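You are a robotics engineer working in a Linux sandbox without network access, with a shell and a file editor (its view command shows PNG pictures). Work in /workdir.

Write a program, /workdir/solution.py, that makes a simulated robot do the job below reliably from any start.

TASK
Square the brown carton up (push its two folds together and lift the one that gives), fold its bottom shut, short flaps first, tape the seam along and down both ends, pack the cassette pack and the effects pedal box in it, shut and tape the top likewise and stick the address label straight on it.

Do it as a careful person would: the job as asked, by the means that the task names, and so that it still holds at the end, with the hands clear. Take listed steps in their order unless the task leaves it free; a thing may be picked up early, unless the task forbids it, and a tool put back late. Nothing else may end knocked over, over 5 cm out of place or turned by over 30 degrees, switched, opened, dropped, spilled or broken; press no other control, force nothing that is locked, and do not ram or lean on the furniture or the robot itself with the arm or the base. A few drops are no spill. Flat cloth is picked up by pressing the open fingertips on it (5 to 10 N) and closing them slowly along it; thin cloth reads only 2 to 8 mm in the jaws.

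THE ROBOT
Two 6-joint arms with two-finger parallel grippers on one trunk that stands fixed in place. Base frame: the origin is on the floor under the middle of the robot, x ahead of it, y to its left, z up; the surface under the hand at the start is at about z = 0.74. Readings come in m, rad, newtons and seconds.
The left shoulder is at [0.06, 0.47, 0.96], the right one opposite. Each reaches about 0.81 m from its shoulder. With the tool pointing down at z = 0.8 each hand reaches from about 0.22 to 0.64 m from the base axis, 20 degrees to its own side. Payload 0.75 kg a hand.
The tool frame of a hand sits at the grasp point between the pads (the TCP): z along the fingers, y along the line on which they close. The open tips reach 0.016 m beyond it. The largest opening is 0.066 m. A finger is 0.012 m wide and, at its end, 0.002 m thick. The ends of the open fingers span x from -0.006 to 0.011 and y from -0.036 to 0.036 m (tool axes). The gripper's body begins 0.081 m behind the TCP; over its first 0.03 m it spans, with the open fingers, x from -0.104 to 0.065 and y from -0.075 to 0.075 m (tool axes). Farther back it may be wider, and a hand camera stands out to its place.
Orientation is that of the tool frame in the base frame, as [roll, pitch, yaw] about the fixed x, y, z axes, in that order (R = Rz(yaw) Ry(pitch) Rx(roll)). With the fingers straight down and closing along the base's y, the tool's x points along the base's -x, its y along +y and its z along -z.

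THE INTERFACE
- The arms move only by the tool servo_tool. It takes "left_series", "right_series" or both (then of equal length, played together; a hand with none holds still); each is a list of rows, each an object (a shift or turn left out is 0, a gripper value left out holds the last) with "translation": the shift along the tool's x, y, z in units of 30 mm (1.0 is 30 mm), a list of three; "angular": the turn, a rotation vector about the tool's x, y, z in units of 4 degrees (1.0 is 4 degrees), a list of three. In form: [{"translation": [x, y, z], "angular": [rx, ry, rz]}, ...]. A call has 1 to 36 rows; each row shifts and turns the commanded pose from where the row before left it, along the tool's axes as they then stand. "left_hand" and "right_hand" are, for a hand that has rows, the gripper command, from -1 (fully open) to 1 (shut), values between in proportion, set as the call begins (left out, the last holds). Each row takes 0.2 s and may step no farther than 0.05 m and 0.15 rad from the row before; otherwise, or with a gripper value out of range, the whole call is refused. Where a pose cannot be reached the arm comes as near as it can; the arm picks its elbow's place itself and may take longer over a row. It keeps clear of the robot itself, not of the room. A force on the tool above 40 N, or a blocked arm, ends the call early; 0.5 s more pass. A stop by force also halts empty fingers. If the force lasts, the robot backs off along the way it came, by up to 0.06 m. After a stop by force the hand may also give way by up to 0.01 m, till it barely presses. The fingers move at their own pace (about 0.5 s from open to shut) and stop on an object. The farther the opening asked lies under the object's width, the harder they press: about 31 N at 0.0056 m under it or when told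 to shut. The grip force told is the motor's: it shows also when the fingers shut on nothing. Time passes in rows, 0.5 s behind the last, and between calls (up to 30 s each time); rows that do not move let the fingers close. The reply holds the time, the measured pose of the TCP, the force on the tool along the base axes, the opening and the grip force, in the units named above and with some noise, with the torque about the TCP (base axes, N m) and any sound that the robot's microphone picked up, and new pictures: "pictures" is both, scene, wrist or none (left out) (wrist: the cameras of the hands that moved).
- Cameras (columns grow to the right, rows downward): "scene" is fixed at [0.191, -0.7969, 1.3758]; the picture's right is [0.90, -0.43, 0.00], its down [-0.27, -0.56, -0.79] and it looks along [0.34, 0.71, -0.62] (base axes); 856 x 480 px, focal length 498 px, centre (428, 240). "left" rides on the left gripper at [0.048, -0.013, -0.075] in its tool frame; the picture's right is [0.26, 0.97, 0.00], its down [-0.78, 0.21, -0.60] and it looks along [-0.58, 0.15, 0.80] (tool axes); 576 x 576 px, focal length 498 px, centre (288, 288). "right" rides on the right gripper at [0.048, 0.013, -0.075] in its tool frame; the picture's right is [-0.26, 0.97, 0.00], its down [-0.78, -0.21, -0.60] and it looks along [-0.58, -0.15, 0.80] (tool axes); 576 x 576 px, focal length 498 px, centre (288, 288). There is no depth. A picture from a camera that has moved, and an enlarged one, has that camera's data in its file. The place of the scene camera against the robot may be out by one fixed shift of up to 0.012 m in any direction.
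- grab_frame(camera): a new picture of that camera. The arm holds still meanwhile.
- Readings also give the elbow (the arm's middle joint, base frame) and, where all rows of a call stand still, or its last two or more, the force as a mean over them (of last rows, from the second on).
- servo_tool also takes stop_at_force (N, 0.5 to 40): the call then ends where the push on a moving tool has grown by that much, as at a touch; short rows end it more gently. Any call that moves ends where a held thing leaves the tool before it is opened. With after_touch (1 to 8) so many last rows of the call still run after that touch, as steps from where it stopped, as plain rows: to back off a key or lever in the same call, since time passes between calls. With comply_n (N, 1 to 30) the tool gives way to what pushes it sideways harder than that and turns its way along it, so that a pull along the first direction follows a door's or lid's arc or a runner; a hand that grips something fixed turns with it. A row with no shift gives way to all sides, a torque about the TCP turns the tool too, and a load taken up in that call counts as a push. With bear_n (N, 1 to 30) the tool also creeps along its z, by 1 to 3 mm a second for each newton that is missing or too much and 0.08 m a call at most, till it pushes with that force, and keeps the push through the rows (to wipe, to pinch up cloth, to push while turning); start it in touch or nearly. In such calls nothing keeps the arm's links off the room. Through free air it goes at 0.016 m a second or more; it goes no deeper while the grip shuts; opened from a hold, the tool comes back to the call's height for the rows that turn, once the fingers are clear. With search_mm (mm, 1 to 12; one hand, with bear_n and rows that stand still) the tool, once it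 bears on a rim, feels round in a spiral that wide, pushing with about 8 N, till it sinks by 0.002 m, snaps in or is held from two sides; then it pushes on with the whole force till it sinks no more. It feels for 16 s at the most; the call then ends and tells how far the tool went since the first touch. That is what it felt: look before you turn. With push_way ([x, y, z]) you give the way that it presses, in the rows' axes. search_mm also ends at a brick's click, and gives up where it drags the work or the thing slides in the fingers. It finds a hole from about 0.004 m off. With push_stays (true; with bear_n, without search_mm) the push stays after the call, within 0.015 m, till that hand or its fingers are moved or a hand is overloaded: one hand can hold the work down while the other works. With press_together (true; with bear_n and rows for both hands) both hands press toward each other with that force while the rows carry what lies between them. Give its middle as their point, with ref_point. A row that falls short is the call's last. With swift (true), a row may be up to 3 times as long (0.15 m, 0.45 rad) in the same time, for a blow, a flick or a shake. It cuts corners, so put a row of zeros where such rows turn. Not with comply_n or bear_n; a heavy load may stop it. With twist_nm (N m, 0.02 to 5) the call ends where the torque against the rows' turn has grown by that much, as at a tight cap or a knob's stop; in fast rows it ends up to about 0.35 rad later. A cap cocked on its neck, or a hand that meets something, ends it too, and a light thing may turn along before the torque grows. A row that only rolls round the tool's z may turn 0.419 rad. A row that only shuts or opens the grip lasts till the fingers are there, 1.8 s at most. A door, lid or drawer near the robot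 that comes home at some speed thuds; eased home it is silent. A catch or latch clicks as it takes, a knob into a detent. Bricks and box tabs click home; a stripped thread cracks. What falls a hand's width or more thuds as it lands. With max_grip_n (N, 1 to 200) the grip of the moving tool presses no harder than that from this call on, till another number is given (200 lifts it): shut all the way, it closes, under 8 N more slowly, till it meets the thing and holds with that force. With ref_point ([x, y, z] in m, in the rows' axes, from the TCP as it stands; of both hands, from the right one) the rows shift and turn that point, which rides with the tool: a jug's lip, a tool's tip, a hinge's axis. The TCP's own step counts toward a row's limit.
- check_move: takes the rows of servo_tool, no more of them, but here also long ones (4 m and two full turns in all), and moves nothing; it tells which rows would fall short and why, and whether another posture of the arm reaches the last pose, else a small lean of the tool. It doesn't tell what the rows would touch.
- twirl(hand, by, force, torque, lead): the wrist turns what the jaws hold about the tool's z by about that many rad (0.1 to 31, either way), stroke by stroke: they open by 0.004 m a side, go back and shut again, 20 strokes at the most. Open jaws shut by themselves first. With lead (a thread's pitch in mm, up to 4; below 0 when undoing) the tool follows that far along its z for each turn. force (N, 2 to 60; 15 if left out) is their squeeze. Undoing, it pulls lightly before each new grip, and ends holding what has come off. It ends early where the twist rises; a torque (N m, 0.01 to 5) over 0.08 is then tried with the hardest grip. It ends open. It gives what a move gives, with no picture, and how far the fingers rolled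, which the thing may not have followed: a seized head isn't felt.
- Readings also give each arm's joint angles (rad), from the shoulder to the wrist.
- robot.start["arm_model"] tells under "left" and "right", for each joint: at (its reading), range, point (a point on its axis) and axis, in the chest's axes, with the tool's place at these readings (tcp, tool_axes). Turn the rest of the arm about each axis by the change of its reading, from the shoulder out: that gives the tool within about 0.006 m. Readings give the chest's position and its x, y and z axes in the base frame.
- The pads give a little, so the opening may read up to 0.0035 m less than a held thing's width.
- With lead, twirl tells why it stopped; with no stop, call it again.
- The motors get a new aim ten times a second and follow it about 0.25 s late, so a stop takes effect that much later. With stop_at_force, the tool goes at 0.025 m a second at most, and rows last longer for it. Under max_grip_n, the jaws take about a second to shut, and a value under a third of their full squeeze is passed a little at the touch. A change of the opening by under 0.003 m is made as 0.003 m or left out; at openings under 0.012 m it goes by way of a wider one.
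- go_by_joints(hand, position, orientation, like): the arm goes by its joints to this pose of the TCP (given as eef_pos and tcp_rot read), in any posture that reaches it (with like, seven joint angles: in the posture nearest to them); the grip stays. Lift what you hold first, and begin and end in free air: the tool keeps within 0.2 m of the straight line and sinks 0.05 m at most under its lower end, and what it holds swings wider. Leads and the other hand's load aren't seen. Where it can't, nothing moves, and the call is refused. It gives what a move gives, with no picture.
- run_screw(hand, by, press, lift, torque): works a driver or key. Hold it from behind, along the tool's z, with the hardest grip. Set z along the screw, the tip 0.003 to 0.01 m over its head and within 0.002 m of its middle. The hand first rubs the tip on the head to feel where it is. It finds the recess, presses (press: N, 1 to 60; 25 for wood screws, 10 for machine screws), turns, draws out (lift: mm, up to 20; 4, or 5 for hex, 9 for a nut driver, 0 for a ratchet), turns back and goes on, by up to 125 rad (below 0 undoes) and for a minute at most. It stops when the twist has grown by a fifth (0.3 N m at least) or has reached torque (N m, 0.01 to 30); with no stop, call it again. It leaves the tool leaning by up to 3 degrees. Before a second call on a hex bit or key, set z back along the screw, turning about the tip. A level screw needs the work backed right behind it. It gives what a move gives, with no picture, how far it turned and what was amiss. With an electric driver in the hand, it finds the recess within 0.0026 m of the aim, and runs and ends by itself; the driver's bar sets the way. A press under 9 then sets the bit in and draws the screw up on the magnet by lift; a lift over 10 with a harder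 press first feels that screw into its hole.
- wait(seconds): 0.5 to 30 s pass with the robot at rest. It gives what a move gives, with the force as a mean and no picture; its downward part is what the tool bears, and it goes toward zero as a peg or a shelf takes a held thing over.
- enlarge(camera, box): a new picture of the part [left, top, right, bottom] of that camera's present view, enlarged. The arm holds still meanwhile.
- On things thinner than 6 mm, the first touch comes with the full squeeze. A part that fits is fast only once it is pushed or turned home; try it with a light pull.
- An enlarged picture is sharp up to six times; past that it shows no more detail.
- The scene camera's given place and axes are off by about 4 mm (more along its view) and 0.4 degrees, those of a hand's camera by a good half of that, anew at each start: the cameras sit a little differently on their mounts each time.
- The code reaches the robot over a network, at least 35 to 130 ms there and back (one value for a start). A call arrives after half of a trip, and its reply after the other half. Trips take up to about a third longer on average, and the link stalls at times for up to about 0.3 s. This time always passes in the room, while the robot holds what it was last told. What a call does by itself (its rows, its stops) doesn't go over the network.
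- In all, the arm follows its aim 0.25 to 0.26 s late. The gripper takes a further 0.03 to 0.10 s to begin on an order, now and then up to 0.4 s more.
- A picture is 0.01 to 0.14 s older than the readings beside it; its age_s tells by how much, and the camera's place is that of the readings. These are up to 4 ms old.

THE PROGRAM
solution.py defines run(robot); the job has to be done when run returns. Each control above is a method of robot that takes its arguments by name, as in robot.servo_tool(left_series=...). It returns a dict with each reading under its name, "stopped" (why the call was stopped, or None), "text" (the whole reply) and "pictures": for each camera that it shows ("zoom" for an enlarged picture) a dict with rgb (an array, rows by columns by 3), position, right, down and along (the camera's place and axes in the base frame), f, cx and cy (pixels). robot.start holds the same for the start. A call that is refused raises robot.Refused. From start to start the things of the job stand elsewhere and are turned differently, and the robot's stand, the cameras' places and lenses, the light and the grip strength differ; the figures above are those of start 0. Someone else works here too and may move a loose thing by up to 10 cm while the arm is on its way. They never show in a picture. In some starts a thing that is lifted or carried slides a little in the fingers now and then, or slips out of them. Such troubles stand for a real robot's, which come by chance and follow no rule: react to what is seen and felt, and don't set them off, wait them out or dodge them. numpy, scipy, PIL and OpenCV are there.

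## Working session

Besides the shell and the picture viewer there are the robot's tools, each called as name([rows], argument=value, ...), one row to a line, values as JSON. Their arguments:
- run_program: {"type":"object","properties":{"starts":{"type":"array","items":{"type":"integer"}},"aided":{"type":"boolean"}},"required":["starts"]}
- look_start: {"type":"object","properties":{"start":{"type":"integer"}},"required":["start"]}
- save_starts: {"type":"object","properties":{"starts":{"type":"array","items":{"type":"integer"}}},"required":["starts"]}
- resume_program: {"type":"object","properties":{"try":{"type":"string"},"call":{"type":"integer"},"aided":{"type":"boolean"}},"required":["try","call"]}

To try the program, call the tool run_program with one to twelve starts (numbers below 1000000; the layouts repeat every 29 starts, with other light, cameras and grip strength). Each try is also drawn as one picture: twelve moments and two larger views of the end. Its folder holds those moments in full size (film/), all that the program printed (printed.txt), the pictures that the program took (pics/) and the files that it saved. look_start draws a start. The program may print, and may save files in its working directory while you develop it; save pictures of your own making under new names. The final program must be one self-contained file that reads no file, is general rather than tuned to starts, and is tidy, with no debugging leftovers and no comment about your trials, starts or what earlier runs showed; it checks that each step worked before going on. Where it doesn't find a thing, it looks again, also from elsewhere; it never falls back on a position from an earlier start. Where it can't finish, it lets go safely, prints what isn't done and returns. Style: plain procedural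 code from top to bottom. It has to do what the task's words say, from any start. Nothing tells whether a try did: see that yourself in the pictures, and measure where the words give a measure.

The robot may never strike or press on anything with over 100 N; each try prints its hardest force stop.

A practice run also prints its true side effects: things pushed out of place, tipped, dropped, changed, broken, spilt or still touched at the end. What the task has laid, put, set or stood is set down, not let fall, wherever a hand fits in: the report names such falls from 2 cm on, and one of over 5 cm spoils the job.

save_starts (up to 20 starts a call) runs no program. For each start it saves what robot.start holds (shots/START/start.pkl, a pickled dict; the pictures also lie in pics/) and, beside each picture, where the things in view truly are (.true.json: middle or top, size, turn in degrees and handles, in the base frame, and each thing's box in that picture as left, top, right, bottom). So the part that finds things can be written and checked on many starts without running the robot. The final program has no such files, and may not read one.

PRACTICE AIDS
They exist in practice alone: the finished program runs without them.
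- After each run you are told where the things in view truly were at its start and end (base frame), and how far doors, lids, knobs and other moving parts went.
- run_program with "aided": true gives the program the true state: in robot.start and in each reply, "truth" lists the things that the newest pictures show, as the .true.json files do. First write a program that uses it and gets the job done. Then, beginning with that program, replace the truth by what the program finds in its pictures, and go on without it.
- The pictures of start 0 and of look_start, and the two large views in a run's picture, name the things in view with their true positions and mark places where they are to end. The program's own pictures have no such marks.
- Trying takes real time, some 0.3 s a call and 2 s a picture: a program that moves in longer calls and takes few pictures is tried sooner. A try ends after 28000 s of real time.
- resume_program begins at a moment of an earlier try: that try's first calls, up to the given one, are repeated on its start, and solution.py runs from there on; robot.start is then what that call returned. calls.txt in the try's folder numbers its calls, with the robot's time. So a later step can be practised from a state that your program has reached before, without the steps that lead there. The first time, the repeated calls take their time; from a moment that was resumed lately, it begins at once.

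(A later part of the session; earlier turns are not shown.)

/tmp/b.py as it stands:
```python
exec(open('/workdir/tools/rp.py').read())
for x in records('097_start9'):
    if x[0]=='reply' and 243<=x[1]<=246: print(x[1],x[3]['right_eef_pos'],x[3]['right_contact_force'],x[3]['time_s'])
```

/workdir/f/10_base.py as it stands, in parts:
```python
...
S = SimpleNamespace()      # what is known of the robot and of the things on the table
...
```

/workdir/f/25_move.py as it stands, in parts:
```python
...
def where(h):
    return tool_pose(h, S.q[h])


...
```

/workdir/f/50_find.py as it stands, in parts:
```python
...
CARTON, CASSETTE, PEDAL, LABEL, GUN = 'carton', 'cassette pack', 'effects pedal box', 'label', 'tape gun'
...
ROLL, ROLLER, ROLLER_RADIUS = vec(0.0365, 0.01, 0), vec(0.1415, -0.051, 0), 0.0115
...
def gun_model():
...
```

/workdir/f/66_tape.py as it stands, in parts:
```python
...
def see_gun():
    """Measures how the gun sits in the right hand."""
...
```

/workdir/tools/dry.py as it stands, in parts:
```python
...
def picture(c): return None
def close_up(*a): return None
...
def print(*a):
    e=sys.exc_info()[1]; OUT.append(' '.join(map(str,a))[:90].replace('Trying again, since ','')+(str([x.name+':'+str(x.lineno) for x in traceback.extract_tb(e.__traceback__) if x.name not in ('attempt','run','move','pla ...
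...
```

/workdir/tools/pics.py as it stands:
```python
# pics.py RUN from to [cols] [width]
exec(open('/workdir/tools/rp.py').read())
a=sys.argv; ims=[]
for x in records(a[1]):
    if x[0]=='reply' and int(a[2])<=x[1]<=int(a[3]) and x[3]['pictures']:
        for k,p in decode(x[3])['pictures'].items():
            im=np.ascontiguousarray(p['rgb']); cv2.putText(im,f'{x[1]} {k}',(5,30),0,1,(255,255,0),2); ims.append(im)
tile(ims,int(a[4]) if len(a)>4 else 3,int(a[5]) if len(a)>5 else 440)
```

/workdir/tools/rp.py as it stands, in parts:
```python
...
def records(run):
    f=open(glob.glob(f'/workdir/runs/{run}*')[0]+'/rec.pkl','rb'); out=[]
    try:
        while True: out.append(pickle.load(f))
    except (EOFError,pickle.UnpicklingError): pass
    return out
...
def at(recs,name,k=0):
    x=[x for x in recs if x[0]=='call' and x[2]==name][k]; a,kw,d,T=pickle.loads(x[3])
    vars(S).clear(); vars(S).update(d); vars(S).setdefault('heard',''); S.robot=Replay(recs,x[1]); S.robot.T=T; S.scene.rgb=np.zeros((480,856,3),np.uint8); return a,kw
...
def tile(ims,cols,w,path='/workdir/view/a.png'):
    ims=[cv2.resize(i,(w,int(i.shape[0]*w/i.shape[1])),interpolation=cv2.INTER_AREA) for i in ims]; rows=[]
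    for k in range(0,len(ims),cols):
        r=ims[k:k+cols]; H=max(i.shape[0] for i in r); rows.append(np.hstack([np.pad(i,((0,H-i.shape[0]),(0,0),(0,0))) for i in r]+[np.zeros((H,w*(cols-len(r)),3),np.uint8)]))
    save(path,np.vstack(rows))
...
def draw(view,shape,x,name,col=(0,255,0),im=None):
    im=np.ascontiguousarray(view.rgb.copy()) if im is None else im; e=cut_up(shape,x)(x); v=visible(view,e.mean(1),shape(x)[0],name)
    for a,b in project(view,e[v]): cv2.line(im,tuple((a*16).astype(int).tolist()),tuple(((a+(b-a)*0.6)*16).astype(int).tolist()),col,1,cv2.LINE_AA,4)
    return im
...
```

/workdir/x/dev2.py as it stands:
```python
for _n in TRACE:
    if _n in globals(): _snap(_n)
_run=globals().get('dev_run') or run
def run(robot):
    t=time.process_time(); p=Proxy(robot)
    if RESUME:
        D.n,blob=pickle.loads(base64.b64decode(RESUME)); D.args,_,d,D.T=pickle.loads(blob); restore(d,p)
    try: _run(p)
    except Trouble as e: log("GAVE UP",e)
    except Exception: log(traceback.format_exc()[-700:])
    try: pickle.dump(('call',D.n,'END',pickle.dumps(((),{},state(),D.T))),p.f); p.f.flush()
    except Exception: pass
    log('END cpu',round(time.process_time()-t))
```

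View /workdir/view/a.png

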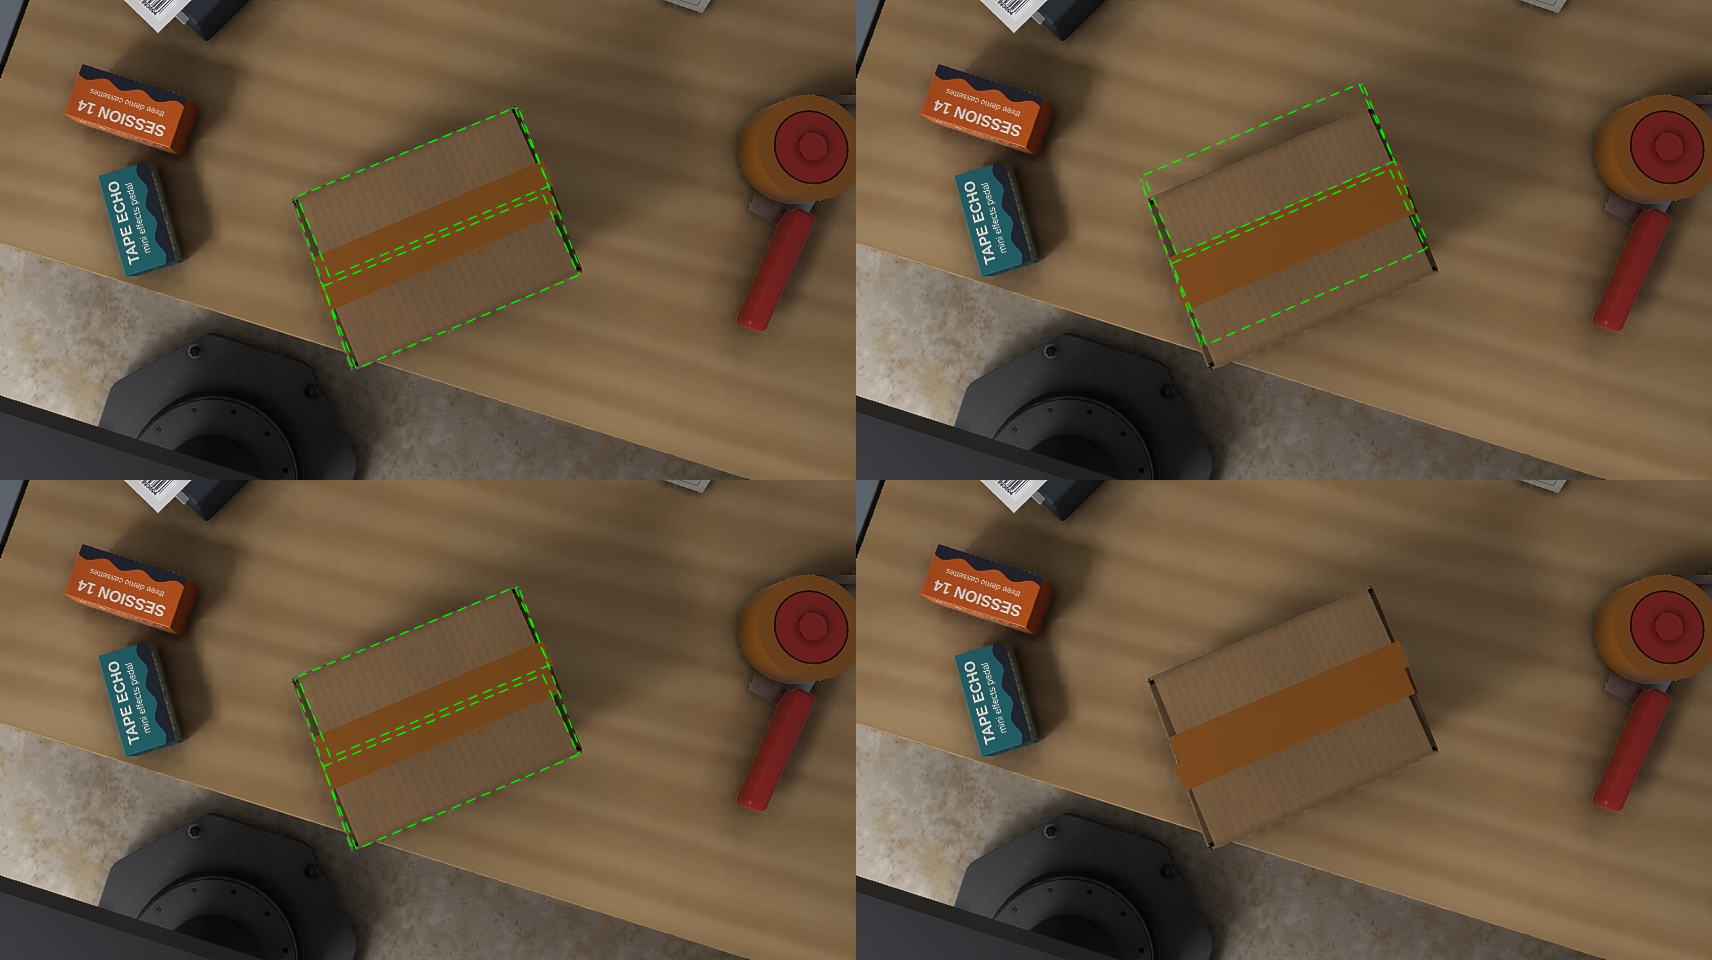

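```bash
cd /workdir; awk -F'[][]' '($2>=540 && $2<=562) || ($2>=583 && $2<=602) || ($2>=305 && $2<=318) || ($2>=476 && $2<=490)' runs/126_start48/verbose.txt | cut -c1-200; grep -n "def best_gun_grip" -B25 -A50 f/58_places.py
```

```text
[305]     approach 539 r [ 0.379 -0.57   1.045] lag [ 2.1  1.  -3.4] F [0. 0. 0.] [ 1.  0. -0.] w 50.3
[307]      > look_again tape gun right
[309]       see tape gun [  0.593  -0.515 -11.523] err [5.6 4.4 0.5] q0.34
[310]     pick 1915 r [ 0.537 -0.519  0.808] lag [ 0.9 -1.7 -0.6] F [0. 0. 0.] [-3.  1.  2.] w 50.3
[311]     settle 466 r [ 0.538 -0.52   0.807] lag [-0.1 -1.  -0.4] F [0. 0. 0.] [-4.  0.  2.] w 50.3
[312]     pick 1918 r [ 0.548 -0.523  0.78 ] lag [-1.1  0.5 -1.4] F [0. 0. 0.] [-3.  0.  3.] w 50.3
[313]     pick 1918 r [ 0.546 -0.524  0.765] lag [ 0.6  1.6 -0.1] F [0. 0. 0.] [-3.  0.  3.] w 50.3
[314]     close_on 1902 r [ 0.547 -0.524  0.765] lag [0.3 1.7 0.3] F [0. 0. 0.] [-5.  0.  3.] w 21.9
[315]     take_gun 2340 r [ 0.477 -0.507  0.883] lag [-0.3 -0.9  1.5] F [0. 0. 0.] [ 6. -1. -6.] w 21.9
[315]     > see_gun
[317]       gun psi 48.5 [129.  33. 134.] q0.44 err [6. 4. 3.]
[476]     haul 1934 r [ 0.566 -0.527  0.834] lag [-0.9  1.1  1.6] F [0. 0. 0.] [ 2. -0. -2.] w 21.7
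[477]     set_down 1951 r [ 0.564 -0.524  0.789] lag [ 0.2 -3.3  2.3] F [0. 0. 0.] [-5. -0. -2.] w 21.7
[478]     settle 466 r [ 0.565 -0.524  0.789] lag [-0.3 -3.4  1.9] F [0. 0. 0.] [-4.  1. -1.] w 21.7
[479]     settle 473 r [ 0.565 -0.526  0.789] lag [ 0.2 -1.1  1.2] F [0. 0. 0.] [-1.  0. -9.] w 21.7
[480]     settle 473 r [ 0.565 -0.528  0.79 ] lag [-0.2  1.6 -0.7] F [0. 0. 0.] [ 1.  0. -9.] w 21.7
[481]     settle 473 r [ 0.566 -0.527  0.791] lag [-0.4  1.5 -1.5] F [0. 0. 0.] [-1. -0. -9.] w 21.7
[482]     lower 1943 r [ 0.565 -0.526  0.778] lag [0.3 0.6 0.9] F [0. 0. 0.] [-5.  1. -1.] w 21.7
[483]     lower 1943 r [ 0.566 -0.527  0.77 ] lag [-0.2  1.   0.6] F [0. 0. 0.] [-4.  0.  0.] w 21.7
[484]     lower 1943 r [ 0.567 -0.526  0.767] lag [-1.9 -0.6 -3.9] F [0. 0. 0.] [-7.  0.  8.] w 21.7
[485]     set_down 1958 r [ 0.567 -0.525  0.768] lag [-1.8 -1.1 -1.7] F [0. 0. 0.] [ 3.  0. -6.] w 49.8
[486]     set_down 1959 r [ 0.567 -0.525  0.837] lag [-1.4 -1.8 -0.4] F [0. 0. 0.] [ 4.  0. -4.] w 49.8
[486]     > look_again tape gun right
[488]       see tape gun [  0.622  -0.523 -15.686] err [6.1 3.9 0.3] q0.35
[490]   > look_at_carton
[540]       carton [ 0.45  -0.177] [130.  -2.  90.  90.  90.  90.] q0.17 err [1. 5.] -0 z0.866 tilt90 lw88 f90 l90 b90 r100
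[540]    > take_gun
[540]     > pick right tape gun 0.05 0.024
[541]     approach 539 r [ 0.381 -0.57   1.041] lag [ 1.   0.7 -0. ] F [0. 0. 0.] [ 3. -0. -0.] w 49.8
[543]      > look_again tape gun right
[545]       see tape gun [  0.622  -0.523 -15.644] err [5.6 3.9 0.4] q0.34
[546]     pick 1915 r [ 0.576 -0.528  0.808] lag [-0.2  0.1 -0.7] F [0. 0. 0.] [-0.  0.  1.] w 49.8
[547]     settle 466 r [ 0.576 -0.528  0.807] lag [-0.2  0.1 -0.3] F [0. 0. 0.] [ 0. -0.  2.] w 49.8
[548]     pick 1918 r [ 0.576 -0.527  0.779] lag [-0.1 -0.5  0.4] F [0. 0. 0.] [-4.  0.  3.] w 49.8
[549]     pick 1918 r [ 0.576 -0.528  0.765] lag [-0.3  0.4  0.3] F [0. 0. 0.] [-4. -0.  3.] w 49.8
[550]     close_on 1902 r [ 0.576 -0.528  0.764] lag [-0.8  0.4  0.8] F [0. 0. 0.] [-6.  1.  5.] w 21.9
[551]   !! servo_tool stopped in row 6 (right hand): the held thing left the tool; the comma
[551]     take_gun 2340 r [ 0.579 -0.528  0.83 ] lag [0. 0. 0.] F [0. 0. 0.] [-1.  0.  0.] w 0.0
[551]     TROUBLE something slipped out of the right hand ['take_gun:2340', 'move:413', 'play:2656', 'play:396', 'was_stopped:360', 'check_grips:352']
[551]   > let_go
[552]     let_go 1995 l [ 0.41  -0.124  0.936] lag [-0.   0.2 -0. ] F [0. 0. 0.] [ 2. -3.  2.] w 49.6
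[553]     let_go 1997 l [ 0.378 -0.089  1.029] lag [-0.5  1.1  6.2] F [0. 0. 0.] [  4. -10.   2.] w 49.6
[554]     let_go 1995 r [ 0.579 -0.528  0.83 ] lag [-0.3  0.1 -0.3] F [0. 0. 0.] [-3. -1.  3.] w 0.0
[558]   > check_table
[559]    > look_again tape gun
[560]       see tape gun [  0.62   -0.521 -14.156] err [5.9 4.7 0.8] q0.33
[560]    > look_at_carton
[561]       carton [ 0.468 -0.165] [130.  -2.  90.  90.  90.  90.] q0.17 err [18. 17.] 0 z0.866 tilt90 lw88 f90 l90 b90 rNone
[561]   > get_ready_to_tape
[561]    > hold_shut
[562]     approach 539 l [0.396 0.469 1.041] lag [0.7 0.5 0.3] F [0. 0. 0.] [ 1. -1.  1.] w 65.5
[583]       carton [ 0.451 -0.177] [130.  -2.  90.  90.  90.  90.] q0.17 err [2. 5.] -0 z0.866 tilt90 lw88 f90 l90 b90 r100
[583]    > take_gun
[583]     > pick right tape gun 0.05 0.024
[584]     approach 539 r [ 0.382 -0.57   1.048] lag [-0.3  0.3 -3.7] F [0. 0. 0.] [ 2. -0. -0.] w 49.8
[586]      > look_again tape gun right
[588]       see tape gun [  0.62   -0.521 -14.448] err [6.4 4.8 0.6] q0.34
[589]     pick 1915 r [ 0.563 -0.523  0.807] lag [ 1.7 -2.1  0.3] F [0. 0. 0.] [-5.  0.  2.] w 49.8
[590]     settle 466 r [ 0.564 -0.523  0.806] lag [ 1.  -1.7  0.7] F [0. 0. 0.] [-4.  1.  3.] w 49.8
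[591]     settle 473 r [ 0.565 -0.526  0.807] lag [-0.1  1.3  0.5] F [0. 0. 0.] [-4.  1.  2.] w 49.8
[592]     pick 1918 r [ 0.576 -0.529  0.779] lag [-1.4  2.1 -0.1] F [0. 0. 0.] [-4.  0.  4.] w 49.8
[593]     pick 1918 r [ 0.576 -0.529  0.766] lag [-1.1  2.  -0.8] F [0. 0. 0.] [-4.  0.  3.] w 49.8
[594]     close_on 1902 r [ 0.576 -0.529  0.766] lag [-1.6  1.9 -0.5] F [0. 0. 0.] [-4. -1.  2.] w 21.9
[595]   !! servo_tool stopped in row 9 (right hand): the held thing left the tool; the comma
[595]     take_gun 2340 r [ 0.544 -0.519  0.848] lag [0. 0. 0.] F [0. 0. 0.] [-0. -1.  0.] w 0.0
[595]     TROUBLE something slipped out of the right hand ['take_gun:2340', 'move:413', 'play:2656', 'play:396', 'was_stopped:360', 'check_grips:352']
[595] GAVE 
[595] > let_go
[596]     let_go 1995 l [ 0.412 -0.125  0.937] lag [-0.1  0.  -0. ] F [0. 0. 0.] [ 3. -5.  2.] w 49.6
[597]     let_go 1997 l [ 0.379 -0.09   1.029] lag [-1.7  1.1  6.1] F [0. 0. 0.] [  6. -10.   2.] w 49.6
[598]     let_go 1995 r [ 0.545 -0.519  0.848] lag [-0.2  0.1 -0.2] F [0. 0. 0.] [-2. -1.  0.] w 0.0
[602] END cpu 99
199-    """The margin that is left at the best place outside the zone for one of the goods, and that place.
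200-
201-    use(name, pose) gives the worth of a place for what the right hand is to do next.
202-    """
203-    def value(pose, best):
204-        cost = 0.02 * norm(pose[:2] - S.pose[name][:2])
205-        margin = 0.02 if use else 0.03
206-        for limit in (lambda: room_at(name, pose, zone),
207-                      lambda: use(name, pose) / 10 + 0.008 if use else 1,
208-                      lambda: carrying_way(name, pose, grips)[0] / 8 + 0.018):
209-            if margin - cost > best:
210-                margin = min(margin, limit())
211-        return margin - cost
212-
213-    grips = grips_on(name, S.pose[name])
214-    if not grips:
215-        raise Trouble(f'the {name} is out of reach')
216-    low = -0.75 if any(h == RIGHT for _, h, *_ in grips) else -0.05
217-    return best_pose(value, (S.near_edge, low, -90), (0.62, 0.2 if use else S.left_edge, 90), 1200)
218-
219-
220-def gun_taking(pose_at):
221-    return RIGHT, 0.05, [pose_at(S.pose[GUN], z) for z in (0.12, 0.03, 0)]
222-
223-
224:def best_gun_grip():
225-    """The variant of gun_grip that keeps the wrist farthest from its limits."""
226-    variants = [partial(gun_grip, back=back, cant=cant) for cant in (0, 3, -3, 6, -6) for back in (0, 0.8)]
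227-    return max(variants, key=lambda pose_at: min(worth([gun_taking(pose_at)], [GUN, *GOODS]), 0.12))
228-
229-
230-def gun_return():
231-    """The right hand's pose for laying the gun down, and the gun's. It is turned a little if the wrist needs that."""
232-    def return_worth(option):
233-        return min(worth([(RIGHT, 0.05, [moved(option[0], UP * 0.11), option[0]])], []), 0.1)
234-
235-    poses = [S.pose[GUN] + vec(0, 0, by) for by in (0, 6, -6, 12, -12, 18)]
236-    return max(((with_gun(*axes_of(pose, GUN_HEIGHT))[:2], pose) for pose in poses), key=return_worth)
237-
238-
239-def label_way(pose, skew):
240-    return [*peeling(pose, skew), *(laying(*key, skew) for key in LAY)]
241-
242-
243-def label_skew():
244-    """The angle at which the left hand best takes the label and lays it on."""
245-    def skew_worth(skew):
246-        way = label_way(S.pose[LABEL], skew)
247-        peel, lay = worth([(LEFT, 0.03, way[:-len(LAY)])], [LABEL]), worth([(LEFT, 0, way[-len(LAY):])])
248-        return min(peel, lay, 0.12) + 0.15 * bool(plans(LEFT, way)) - abs(skew) / 1000
249-    return max(np.arange(-45, 46, 7.5), key=skew_worth)
250-
251-
```

```bash
cd /workdir; python3 tools/pics.py 126_start48 543 602 5 350
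```

```text
(no output)
```

View /workdir/view/a.png

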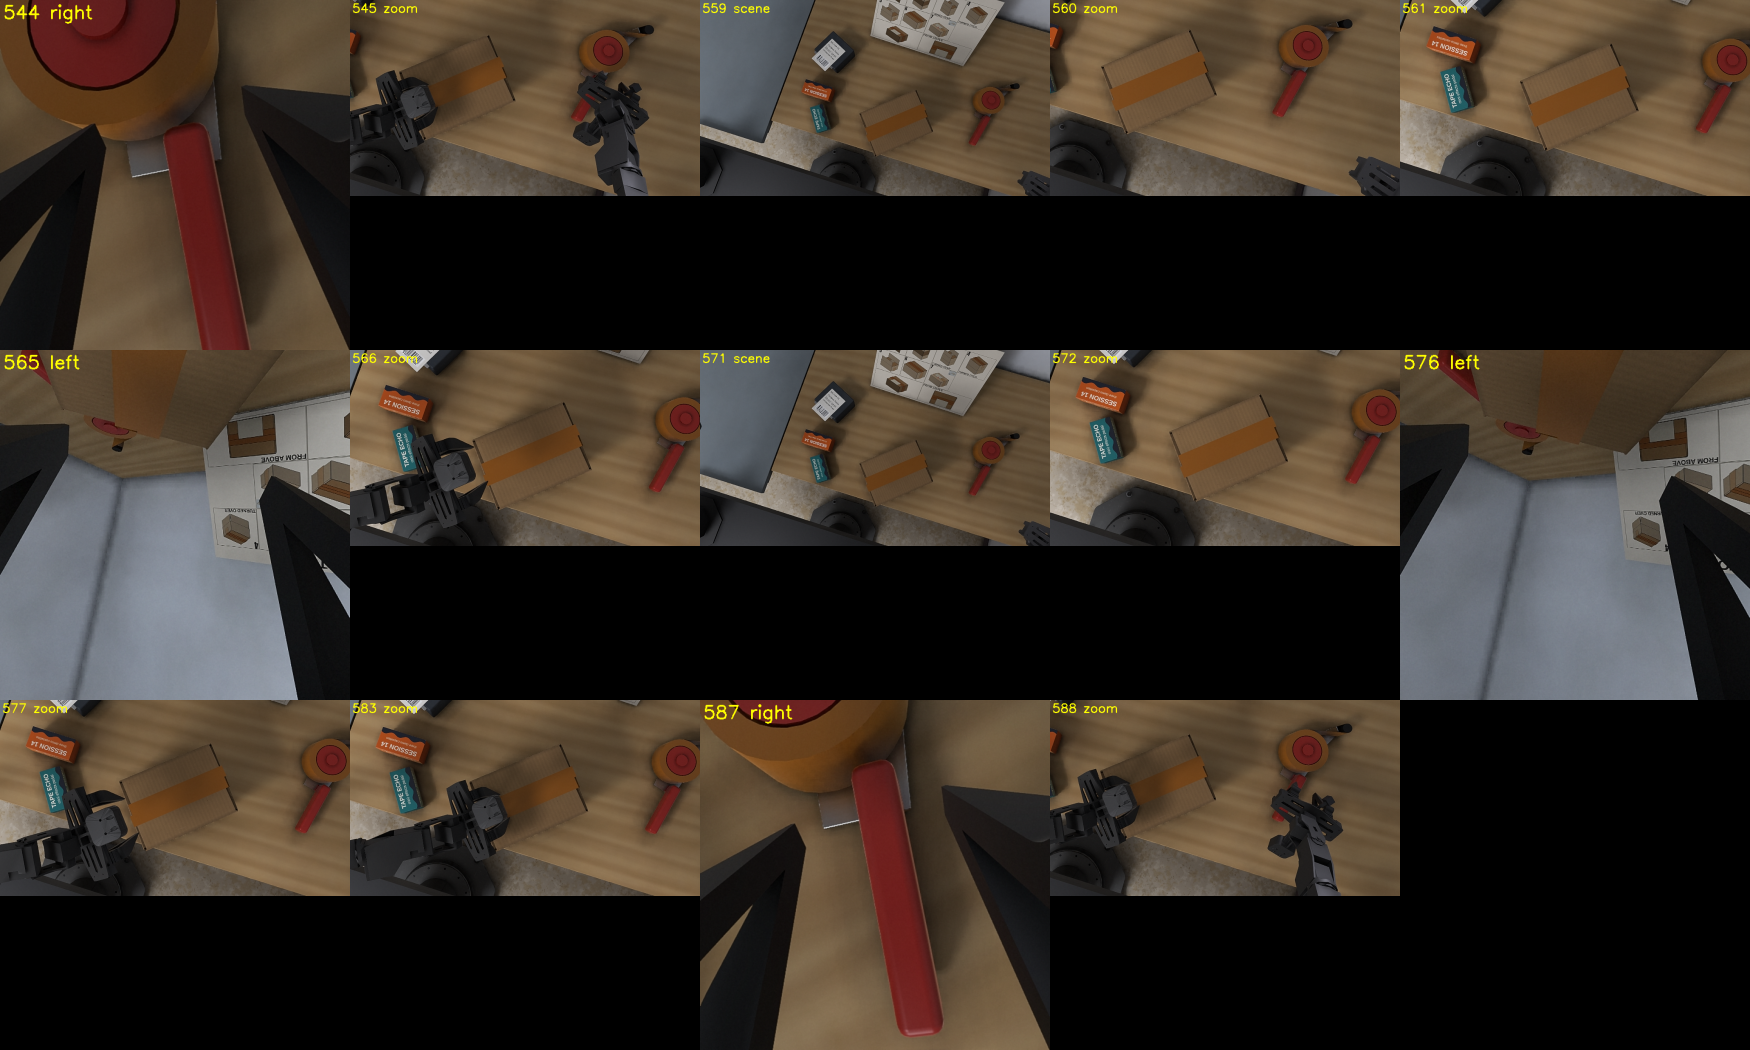

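```bash
cd /workdir; grep -l "slipped" runs/1[0-2]*/log.txt | while read f; do echo $f; grep "TROUBLE.*slipped" $f | cut -c1-140; done; grep -n "def gun_grip" -A22 f/55_poses.py; awk -F'[][]' '($2>=419 && $2<=431)' runs/126_start48/verbose.txt | cut -c1-200; sed -n 1,400p runs/126_start48/calls.txt | sed -n 1,3p;  grep -n "^ *55[01]\b\|^ *59[45]\b" runs/126_start48/calls.txt | cut -c1-300
```

```text
runs/120_start40/log.txt
[151]      TROUBLE something slipped out of the left hand ['set_down:1931', 'haul:1915', 'move:413', 'play:2624', 'play:396', 'was_stopped:3
runs/126_start48/log.txt
[551]     TROUBLE something slipped out of the right hand ['take_gun:2340', 'move:413', 'play:2656', 'play:396', 'was_stopped:360', 'check_g
[595]     TROUBLE something slipped out of the right hand ['take_gun:2340', 'move:413', 'play:2656', 'play:396', 'was_stopped:360', 'check_g
112:def gun_grip(pose, z=0.0, back=0.0, cant=0.0):
113-    """The right hand on the gun's handle. Higher up, it may be drawn back by a share of the height."""
114-    p, R = axes_of(pose, GUN_HEIGHT + z)
115-    return (p + R @ vec(-0.043 - back * max(z - 0.03, 0), -0.017, -0.004),
116-            turn(R[:, 0], cant) @ frame(lean(-R[:, 0], 40), R[:, 0]))
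117-
118-
119-def with_gun(p, R, force=NO_FORCE):
120-    """The hand's pose that puts the gun at this place."""
121-    hand = R @ S.gun[1].T
122-    return p - hand @ S.gun[0], hand, force
123-
124-
125-def taping(s, z, rise, along=0.0, up=0.0):
126-    """The gun's roller at s and z over the seam, with the handle rising toward end A, and a force."""
127-    R = frame(-S.f, -S.d * cos(rise) - UP * sin(rise))
128-    return with_gun(on_carton(s, 0, TOP + z) - R @ ROLLER, R, S.d * along + UP * up)
129-
130-
131-def tape_way():
132-    at, r = END + ROLLER_RADIUS, ROLLER_RADIUS
133-    return [taping(*key) for key in ((-0.17, 0.05, 80), (-0.15, -0.02, 110), (-at, -0.055, 125), (-at, -0.01, 125),
134-                                     (-0.098, 0.02, 80), (0.01, r, 70), (0.098, r, 45), (at + 0.012, 0.012, 38),
[419]     approach 539 r [ 0.38  -0.57   1.042] lag [ 1.1  0.8 -0.7] F [0. 0. 0.] [ 2. -1.  1.] w 49.8
[421]      > look_again tape gun right
[423]       see tape gun [ 0.62  -0.523 -9.923] err [6.  4.5 0.1] q0.35
[424]     pick 1915 r [ 0.566 -0.531  0.807] lag [-0.3 -0.1 -0.3] F [0. 0. 0.] [-4. -0.  3.] w 49.8
[425]     settle 466 r [ 0.566 -0.531  0.807] lag [-1.   0.1 -0.4] F [0. 0. 0.] [-3. -0.  2.] w 49.8
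[426]     pick 1918 r [ 0.575 -0.532  0.78 ] lag [-0.4 -0.7 -1. ] F [0. 0. 0.] [-4.  0.  3.] w 49.8
[427]     pick 1918 r [ 0.574 -0.533  0.766] lag [ 0.4  0.1 -0.7] F [0. 0. 0.] [-4.  1.  4.] w 49.8
[428]     close_on 1902 r [ 0.575 -0.533  0.766] lag [-0.8 -0.1 -1.3] F [0. 0. 0.] [-5.  1.  5.] w 22.0
[429]     take_gun 2340 r [ 0.505 -0.52   0.884] lag [-1.2 -0.4  1.3] F [0. 0. 0.] [ 6. -1. -6.] w 21.7
[429]     > see_gun
[431]       gun psi 44.8 [133.  32. 128.] q0.43 err [6. 4. 3.]
1 1.4 s go_by_joints
2 2.8 s go_by_joints
3 4.2 s go_by_joints
550:550 888.3 s servo_tool
551:551 892.5 s servo_tool
594:594 940.8 s servo_tool
595:595 945.0 s servo_tool
```

```bash
cd /workdir; for r in runs/12[036]_*; do echo -n "$r: "; grep "gun psi" $r/log.txt | awk '{printf "%s ", $4}'; echo; done; python3 - <<'E'
exec(open('/workdir/tools/rp.py').read())
for run in ['126_start48','126_start47','126_start50','126_start51','126_start52','126_start53']:
    recs=records(run)
    out=[]
    for x in recs:
        if x[0]=='reply' and x[2]=='servo_tool' and 0.02<x[3]['right_width']<0.024: out.append(x[3]['right_gripper_force'])
    print(run, np.percentile(out,[10,50,90]))
recs=records('126_start48')
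for x in recs:
    if x[0]=='reply' and x[1] in (550,551,595): print(x[1],x[3]['text'][:900],'\n')
E
```

```text
runs/120_start33: 41.6 44.1 43.2 42.3 51.2 42.4 44.3 42.8 41.6 51.0 
runs/120_start35: 39.7 41.0 39.9 37.2 42.1 40.3 40.7 39.4 38.8 42.2 
runs/120_start37: 52.0 53.8 51.2 52.7 52.0 51.7 54.4 51.7 54.8 51.6 
runs/120_start39: 40.4 40.6 40.4 38.3 52.2 41.7 41.2 42.1 41.2 46.6 
runs/120_start40: 51.6 53.8 51.6 
runs/120_start41: 42.1 41.4 41.9 40.7 42.6 42.0 41.1 42.0 41.7 43.9 
runs/123_start40: 51.2 53.6 51.3 
runs/123_start43: 39.6 40.6 39.7 39.1 44.3 42.0 42.8 42.2 42.7 49.8 
runs/123_start44: 40.7 41.0 41.0 39.6 53.9 52.6 52.3 52.0 55.6 52.6 
runs/123_start46: 49.8 52.0 51.4 52.1 52.0 49.1 51.4 51.5 51.7 52.2 
runs/126_start47: 40.2 40.1 40.4 39.0 41.6 45.1 47.9 48.2 47.3 52.7 
runs/126_start48: 48.5 51.7 51.5 54.6 57.9 44.8 43.7 43.4 43.4 53.6 
runs/126_start50: 44.1 53.7 48.9 49.0 52.8 52.1 53.7 50.4 53.7 52.7 
runs/126_start51: 49.2 52.9 51.6 52.4 52.2 45.6 47.3 46.4 47.8 52.7 
runs/126_start52: 40.2 40.8 41.0 40.3 50.4 41.9 41.6 42.1 41.1 51.9 
runs/126_start53: 50.1 50.5 49.7 49.2 49.4 50.5 50.8 50.1 48.8 49.7 51.1 51.8 51.0 50.2 50.9 49.5 50.3 49.7 48.5 49.9 
126_start48 [32.6 33.1 33.4]
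126_start47 [32.66 32.9  33.3 ]
126_start50 [32.51 33.   33.39]
126_start51 [32.7  33.05 33.4 ]
126_start52 [32.61 32.95 33.3 ]
126_start53 [21.7 22.  22.3]
550 time_s: 885.0
left_eef_pos: [0.4051, -0.1257, 0.937]
left_tcp_rot: [-3.131, 0.796, 2.281]
left_contact_force: [1.2, -3.1, 17.1]
left_mean force: [1.52, -2.77, 16.84]
left_torque: [0.04, -0.01, -0.01]
left_width: 0.0496
left_gripper_force: 0.0
left_joint angles: [1.091, 0.78, 0.0, 0.972, -0.265, 0.62, 0.379]
left_elbow: [0.1771, 0.2451, 1.1309]
right_eef_pos: [0.5763, -0.5213, 0.7664]
right_tcp_rot: [3.084, -0.707, -0.173]
right_contact_force: [-5.6, 1.0, 4.9]
right_mean force: [-4.32, 0.17, 3.33]
right_torque: [0.12, 0.2, 0.07]
right_width: 0.0219
right_gripper_force: 32.9
right_joint angles: [-0.045, 0.628, 0.0, 1.925, -2.238, 0.176, -0.799]
right_elbow: [0.284, -0.4798, 1.1678]
right joints allow a turn about the tool's z of: [3.84, -2.269]
chest position: [-0.0002, 0.0001, 0.96]
chest axes: [[1.0, 0.0, 0.0003], [0.0, 1.0, -0.0001], [-0.0003, 0.0001, 1.0]]
stops so far: 1, the hardest  

551 time_s: 887.3
left_eef_pos: [0.406, -0.1258, 0.9373]
left_tcp_rot: [-3.133, 0.799, 2.281]
left_contact_force: [3.0, -5.1, 2.0]
left_torque: [0.13, 0.1, 0.06]
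left_width: 0.0496
left_gripper_force: 0.1
left_joint angles: [1.089, 0.78, 0.0, 0.974, -0.271, 0.618, 0.382]
left_elbow: [0.1771, 0.2451, 1.1309]
right_eef_pos: [0.5768, -0.5226, 0.8309]
right_tcp_rot: [3.079, -0.716, -0.178]
right_contact_force: [-1.0, 0.1, 0.2]
right_torque: [0.11, -0.01, 0.11]
right_width: 0.0
right_gripper_force: 25.0
right_joint angles: [-0.044, 0.464, 0.0, 1.934, -1.325, 0.157, -1.717]
right_elbow: [0.247, -0.4781, 1.2021]
right joints allow a turn about the tool's z of: [4.887, -1.396]
chest position: [0.0, -0.0, 0.96]
chest axes: [[1.0, 0.0, 0.0], [0.0, 1.0, 0.0], [0.0, 0.0, 1.0]]
stops so far: 1, the hardest at 42 N
stopped in row 6 (right hand): the held thing left the tool; the commanded pose is now the  

595 time_s: 939.9
left_eef_pos: [0.4072, -0.1271, 0.9375]
left_tcp_rot: [-3.131, 0.801, 2.283]
left_contact_force: [2.9, -5.2, 1.9]
left_torque: [0.13, 0.09, 0.06]
left_width: 0.0496
left_gripper_force: 0.1
left_joint angles: [1.089, 0.789, 0.0, 0.96, -0.267, 0.621, 0.379]
left_elbow: [0.1779, 0.244, 1.1289]
right_eef_pos: [0.5425, -0.5141, 0.8483]
right_tcp_rot: [3.084, -0.719, -0.159]
right_contact_force: [-0.5, -1.0, 0.1]
right_torque: [0.07, -0.03, 0.06]
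right_width: 0.0
right_gripper_force: 24.6
right_joint angles: [-0.033, 0.34, 0.0, 2.077, -1.471, 0.141, -1.576]
right_elbow: [0.216, -0.4751, 1.223]
right joints allow a turn about the tool's z of: [4.712, -1.571]
chest position: [0.0, -0.0, 0.96]
chest axes: [[1.0, 0.0, 0.0], [0.0, 1.0, 0.0], [0.0, 0.0, 1.0]]
stops so far: 1, the hardest at 42 N
stopped in row 9 (right hand): the held thing left the tool; the commanded pose is now the  
```

```bash
cd /workdir; cat b.py | head -120; ls x; 
```

```text
#!/usr/bin/env python3
# b.py [-r RUN NAME[:k]] extra files   |   b.py final
import sys,glob,pickle,base64,py_compile
a=sys.argv[1:]; s=''.join(open(f).read() for f in sorted(glob.glob('/workdir/f/*.py')))
def records(run):
    f=open(glob.glob(f'/workdir/runs/{run}*')[0]+'/rec.pkl','rb')
    try:
        while True: yield pickle.load(f)
    except EOFError: pass
if a!=['final']:
    res=''
    if a and a[0]=='-r':
        name,k=(a[2].split(':')+['0'])[:2]; got=[x for x in records(a[1]) if x[0]=='call' and x[2]==name][int(k)]
        res=base64.b64encode(pickle.dumps((got[1],got[3]))).decode(); print('resume at call',len(open(glob.glob(f'/workdir/runs/{a[1]}*')[0]+'/calls.txt').readlines())-sum(x[0]=='reply' and x[1]>got[1] for x in records(a[1])),'(own count',got[1],')'); a=a[3:]
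    s+=open('/workdir/x/dev.py').read()+open('/workdir/x/hooks.py').read()+''.join(open('/workdir/'+f).read() for f in a)+f'RESUME={res!r}\n'+open('/workdir/x/dev2.py').read()
open('/workdir/solution.py','w').write(s.rstrip('\n')+'\n'); py_compile.compile('/workdir/solution.py',doraise=True)
a.py
b.py
c1.py
c2.py
dev.py
dev2.py
hooks.py
id.py
pb.py
q1.py
q2.py
q3.py
```

```bash
cd /workdir; cat x/hooks.py | cut -c1-260; cat > /tmp/a.py <<'E'
exec(open('/workdir/tools/rp.py').read())
recs=records('126_start48')
ks=[x[1] for x in recs if x[0]=='call' and x[2]=='see_gun']; print(ks)
ims=[]
for k in (2,3,4,8,9):
    at(recs,'see_gun',k)
    (p,R)=where(RIGHT); model=gun_model(); o0,a0=S.gun
    views=[close_up(p+R@(o0+a0@ROLL),0.16),picture(RIGHT)]
    t=S.robot.T['red tape gun']; 
    at(recs,'see_gun',k); see_gun(); o,a=S.gun
    print(ks[k],'origin',o0*1000,o*1000)
    sh=lambda x:[p+(o+part@a.T)@R.T for part in model]
    ims+=[draw(views[0],sh,np.zeros(6),GUN)[:,140:716],draw(views[1],sh,np.zeros(6),GUN)]
print(t)
tile(ims,4,440)
E
python3 /tmp/a.py
```

```text
TRACE='''calibrate solve_calibration survey choose_site lay_out carry pin_lower_flap lift_fold square_up stand_up slide_to pinch_wall fold_end_a fold_end_b fold_near_flap hold_shut take_gun get_ready_to_tape run_tape put_gun_back
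turn_over bring_near pack take_label stick_label let_go check_table open_carton shut_and_tape pack_goods label_carton tape_seam look_again look_at_carton locate opening_angle see_gun feel pick set_down'''.split()
QUIET={'look_again','look_at_carton','opening_angle','see_gun','feel','pick','set_down','solve_calibration'}
_fit=fit
def fit(*a,**k): r=_fit(*a,**k); D.q=r[2]; return r
_bfit=best_fit
def best_fit(*a,**k): r=_bfit(*a,**k); D.q=r[2]; return r
def _cal(r,*a): log('  off',np.degrees(r[0][LEFT]).round(1),np.degrees(r[0][RIGHT]).round(1)); return r
def perr(name):
    t=tpose(name); x=S.pose[name]
    return '?' if t is None else vec((x[0]-t[0])*1000,(x[1]-t[1])*1000,wrap(x[2]-t[2],180 if name in GOODS else 360)).round(1)
def _look(r,name,*a): log('      see',name[:8],S.pose[name],'err',perr(name),f'q{D.q:.2f}'); return r
def tcs():
    t=D.last.get('brown carton'); x=S.pose[CARTON]
    if not t: return '-'
    g=lambda k:round(D.last['brown carton '+k]['now']) if 'brown carton '+k in D.last else None
    end='bottom' if len(x)==4 or S.rim==BOTTOM_UP else 'top'
    c=vec(t['centre'][:2]); k=180 if len(x)>4 else 360
    if len(x)>4: y=heading(x[2]-90)[:2]; e=c-x[:2]; e=e-y*np.sign(e@y)*HALF_SHORT if abs(e@y)>0.04 else e
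    else: e=c-x[:2]
    return f"err {(-e*1000).round(0)} {wrap(x[2]-t['yaw'],k):.0f} z{t['centre'][2]} tilt{t['tilt']} lw{g('left wall')} "+(' '.join(f"{w[0]}{g(w+' '+end+' flap')}" for w in ('front','left','back','right')) if len(x)>4 else '')
def _lc(r,*a,**k): x=S.pose[CARTON]; log('      carton',x[:2],x[2:].round(0),f'q{D.q:.2f}',tcs()); return r
def _oa(r,*a): log('      angle',r and round(r,1),'over',round(S.over_fold,1),f'q{D.q:.2f}',tcs()); return r
def _gun(r):
    t=D.last.get('red tape gun'); p,R=where(RIGHT)
    log('      gun psi',np.degrees(np.arctan2(S.gun[1][2,0],abs(S.gun[1][0,0]))).round(1),(S.contact[RIGHT]*1000).round(),f'q{D.q:.2f}','err',t and ((p+R@S.gun[0]-t['centre'])*1000).round()); return r
def _feel(r,h,*a,**k): log('      feel',h,(r*1000).round(1),'lag',(lag(h)*1000).round(1)); return r
def _site(r): log('      site',S.site,'edges',round(S.near_edge,3),round(S.left_edge,3),*[f'{n[:3]} {perr(n)}' for n in TN]); return r
AFTER.update(solve_calibration=_cal,look_again=_look,look_at_carton=_lc,opening_angle=_oa,see_gun=_gun,feel=_feel,choose_site=_site)
def _val(tag):
    def f(r,*a,**k): log('      ',tag,np.round(np.array(r,float),2)); return r
    return f
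AFTER.update(tape_shares=_val('tape'),is_packed=_val('packed')); TRACE+=['tape_shares','is_packed']; QUIET|={'tape_shares','is_packed'}
AFTER.update(label_on_carton=lambda r:(log('       label',vec(r)*vec(1000,1000,1)),r)[1]); TRACE+=['label_on_carton']; QUIET|={'label_on_carton'}
_gu=give_up
def give_up(): log('GAVE',traceback.format_exc()[-900:] if not isinstance(sys.exc_info()[1],Trouble) else ''); _gu()
_np=new_place
def new_place(name,zone,use=None): r=_np(name,zone,use); log('      place',name[:3],use and use.__name__,round(r[0]*1000),r[1]); return r
_ls=label_skew
def label_skew(): r=_ls(); log('      skew',r); return r
[315, 320, 325, 353, 357, 429, 433, 437, 467, 473]
325 origin [ 32.96  -15.663  29.916] [ 31.945 -15.895  31.16 ]
353 origin [ 31.945 -15.895  31.16 ] [ 32.723 -14.904  29.904]
357 origin [ 32.723 -14.904  29.904] [ 28.251 -15.945  31.466]
467 origin [ 33.822 -15.923  32.813] [ 37.783 -14.956  35.176]
473 origin [ 37.783 -14.956  35.176] [ 33.934 -17.985  39.359]
{'name': 'red tape gun', 'centre': [0.615, -0.525, 0.87], 'size': [0.307, 0.125, 0.058], 'yaw': -14.0, 'tilt': 11, 'foot_top_z': [0.811, 0.928], 'handles': [[0.522, -0.52, 0.887]]}
```

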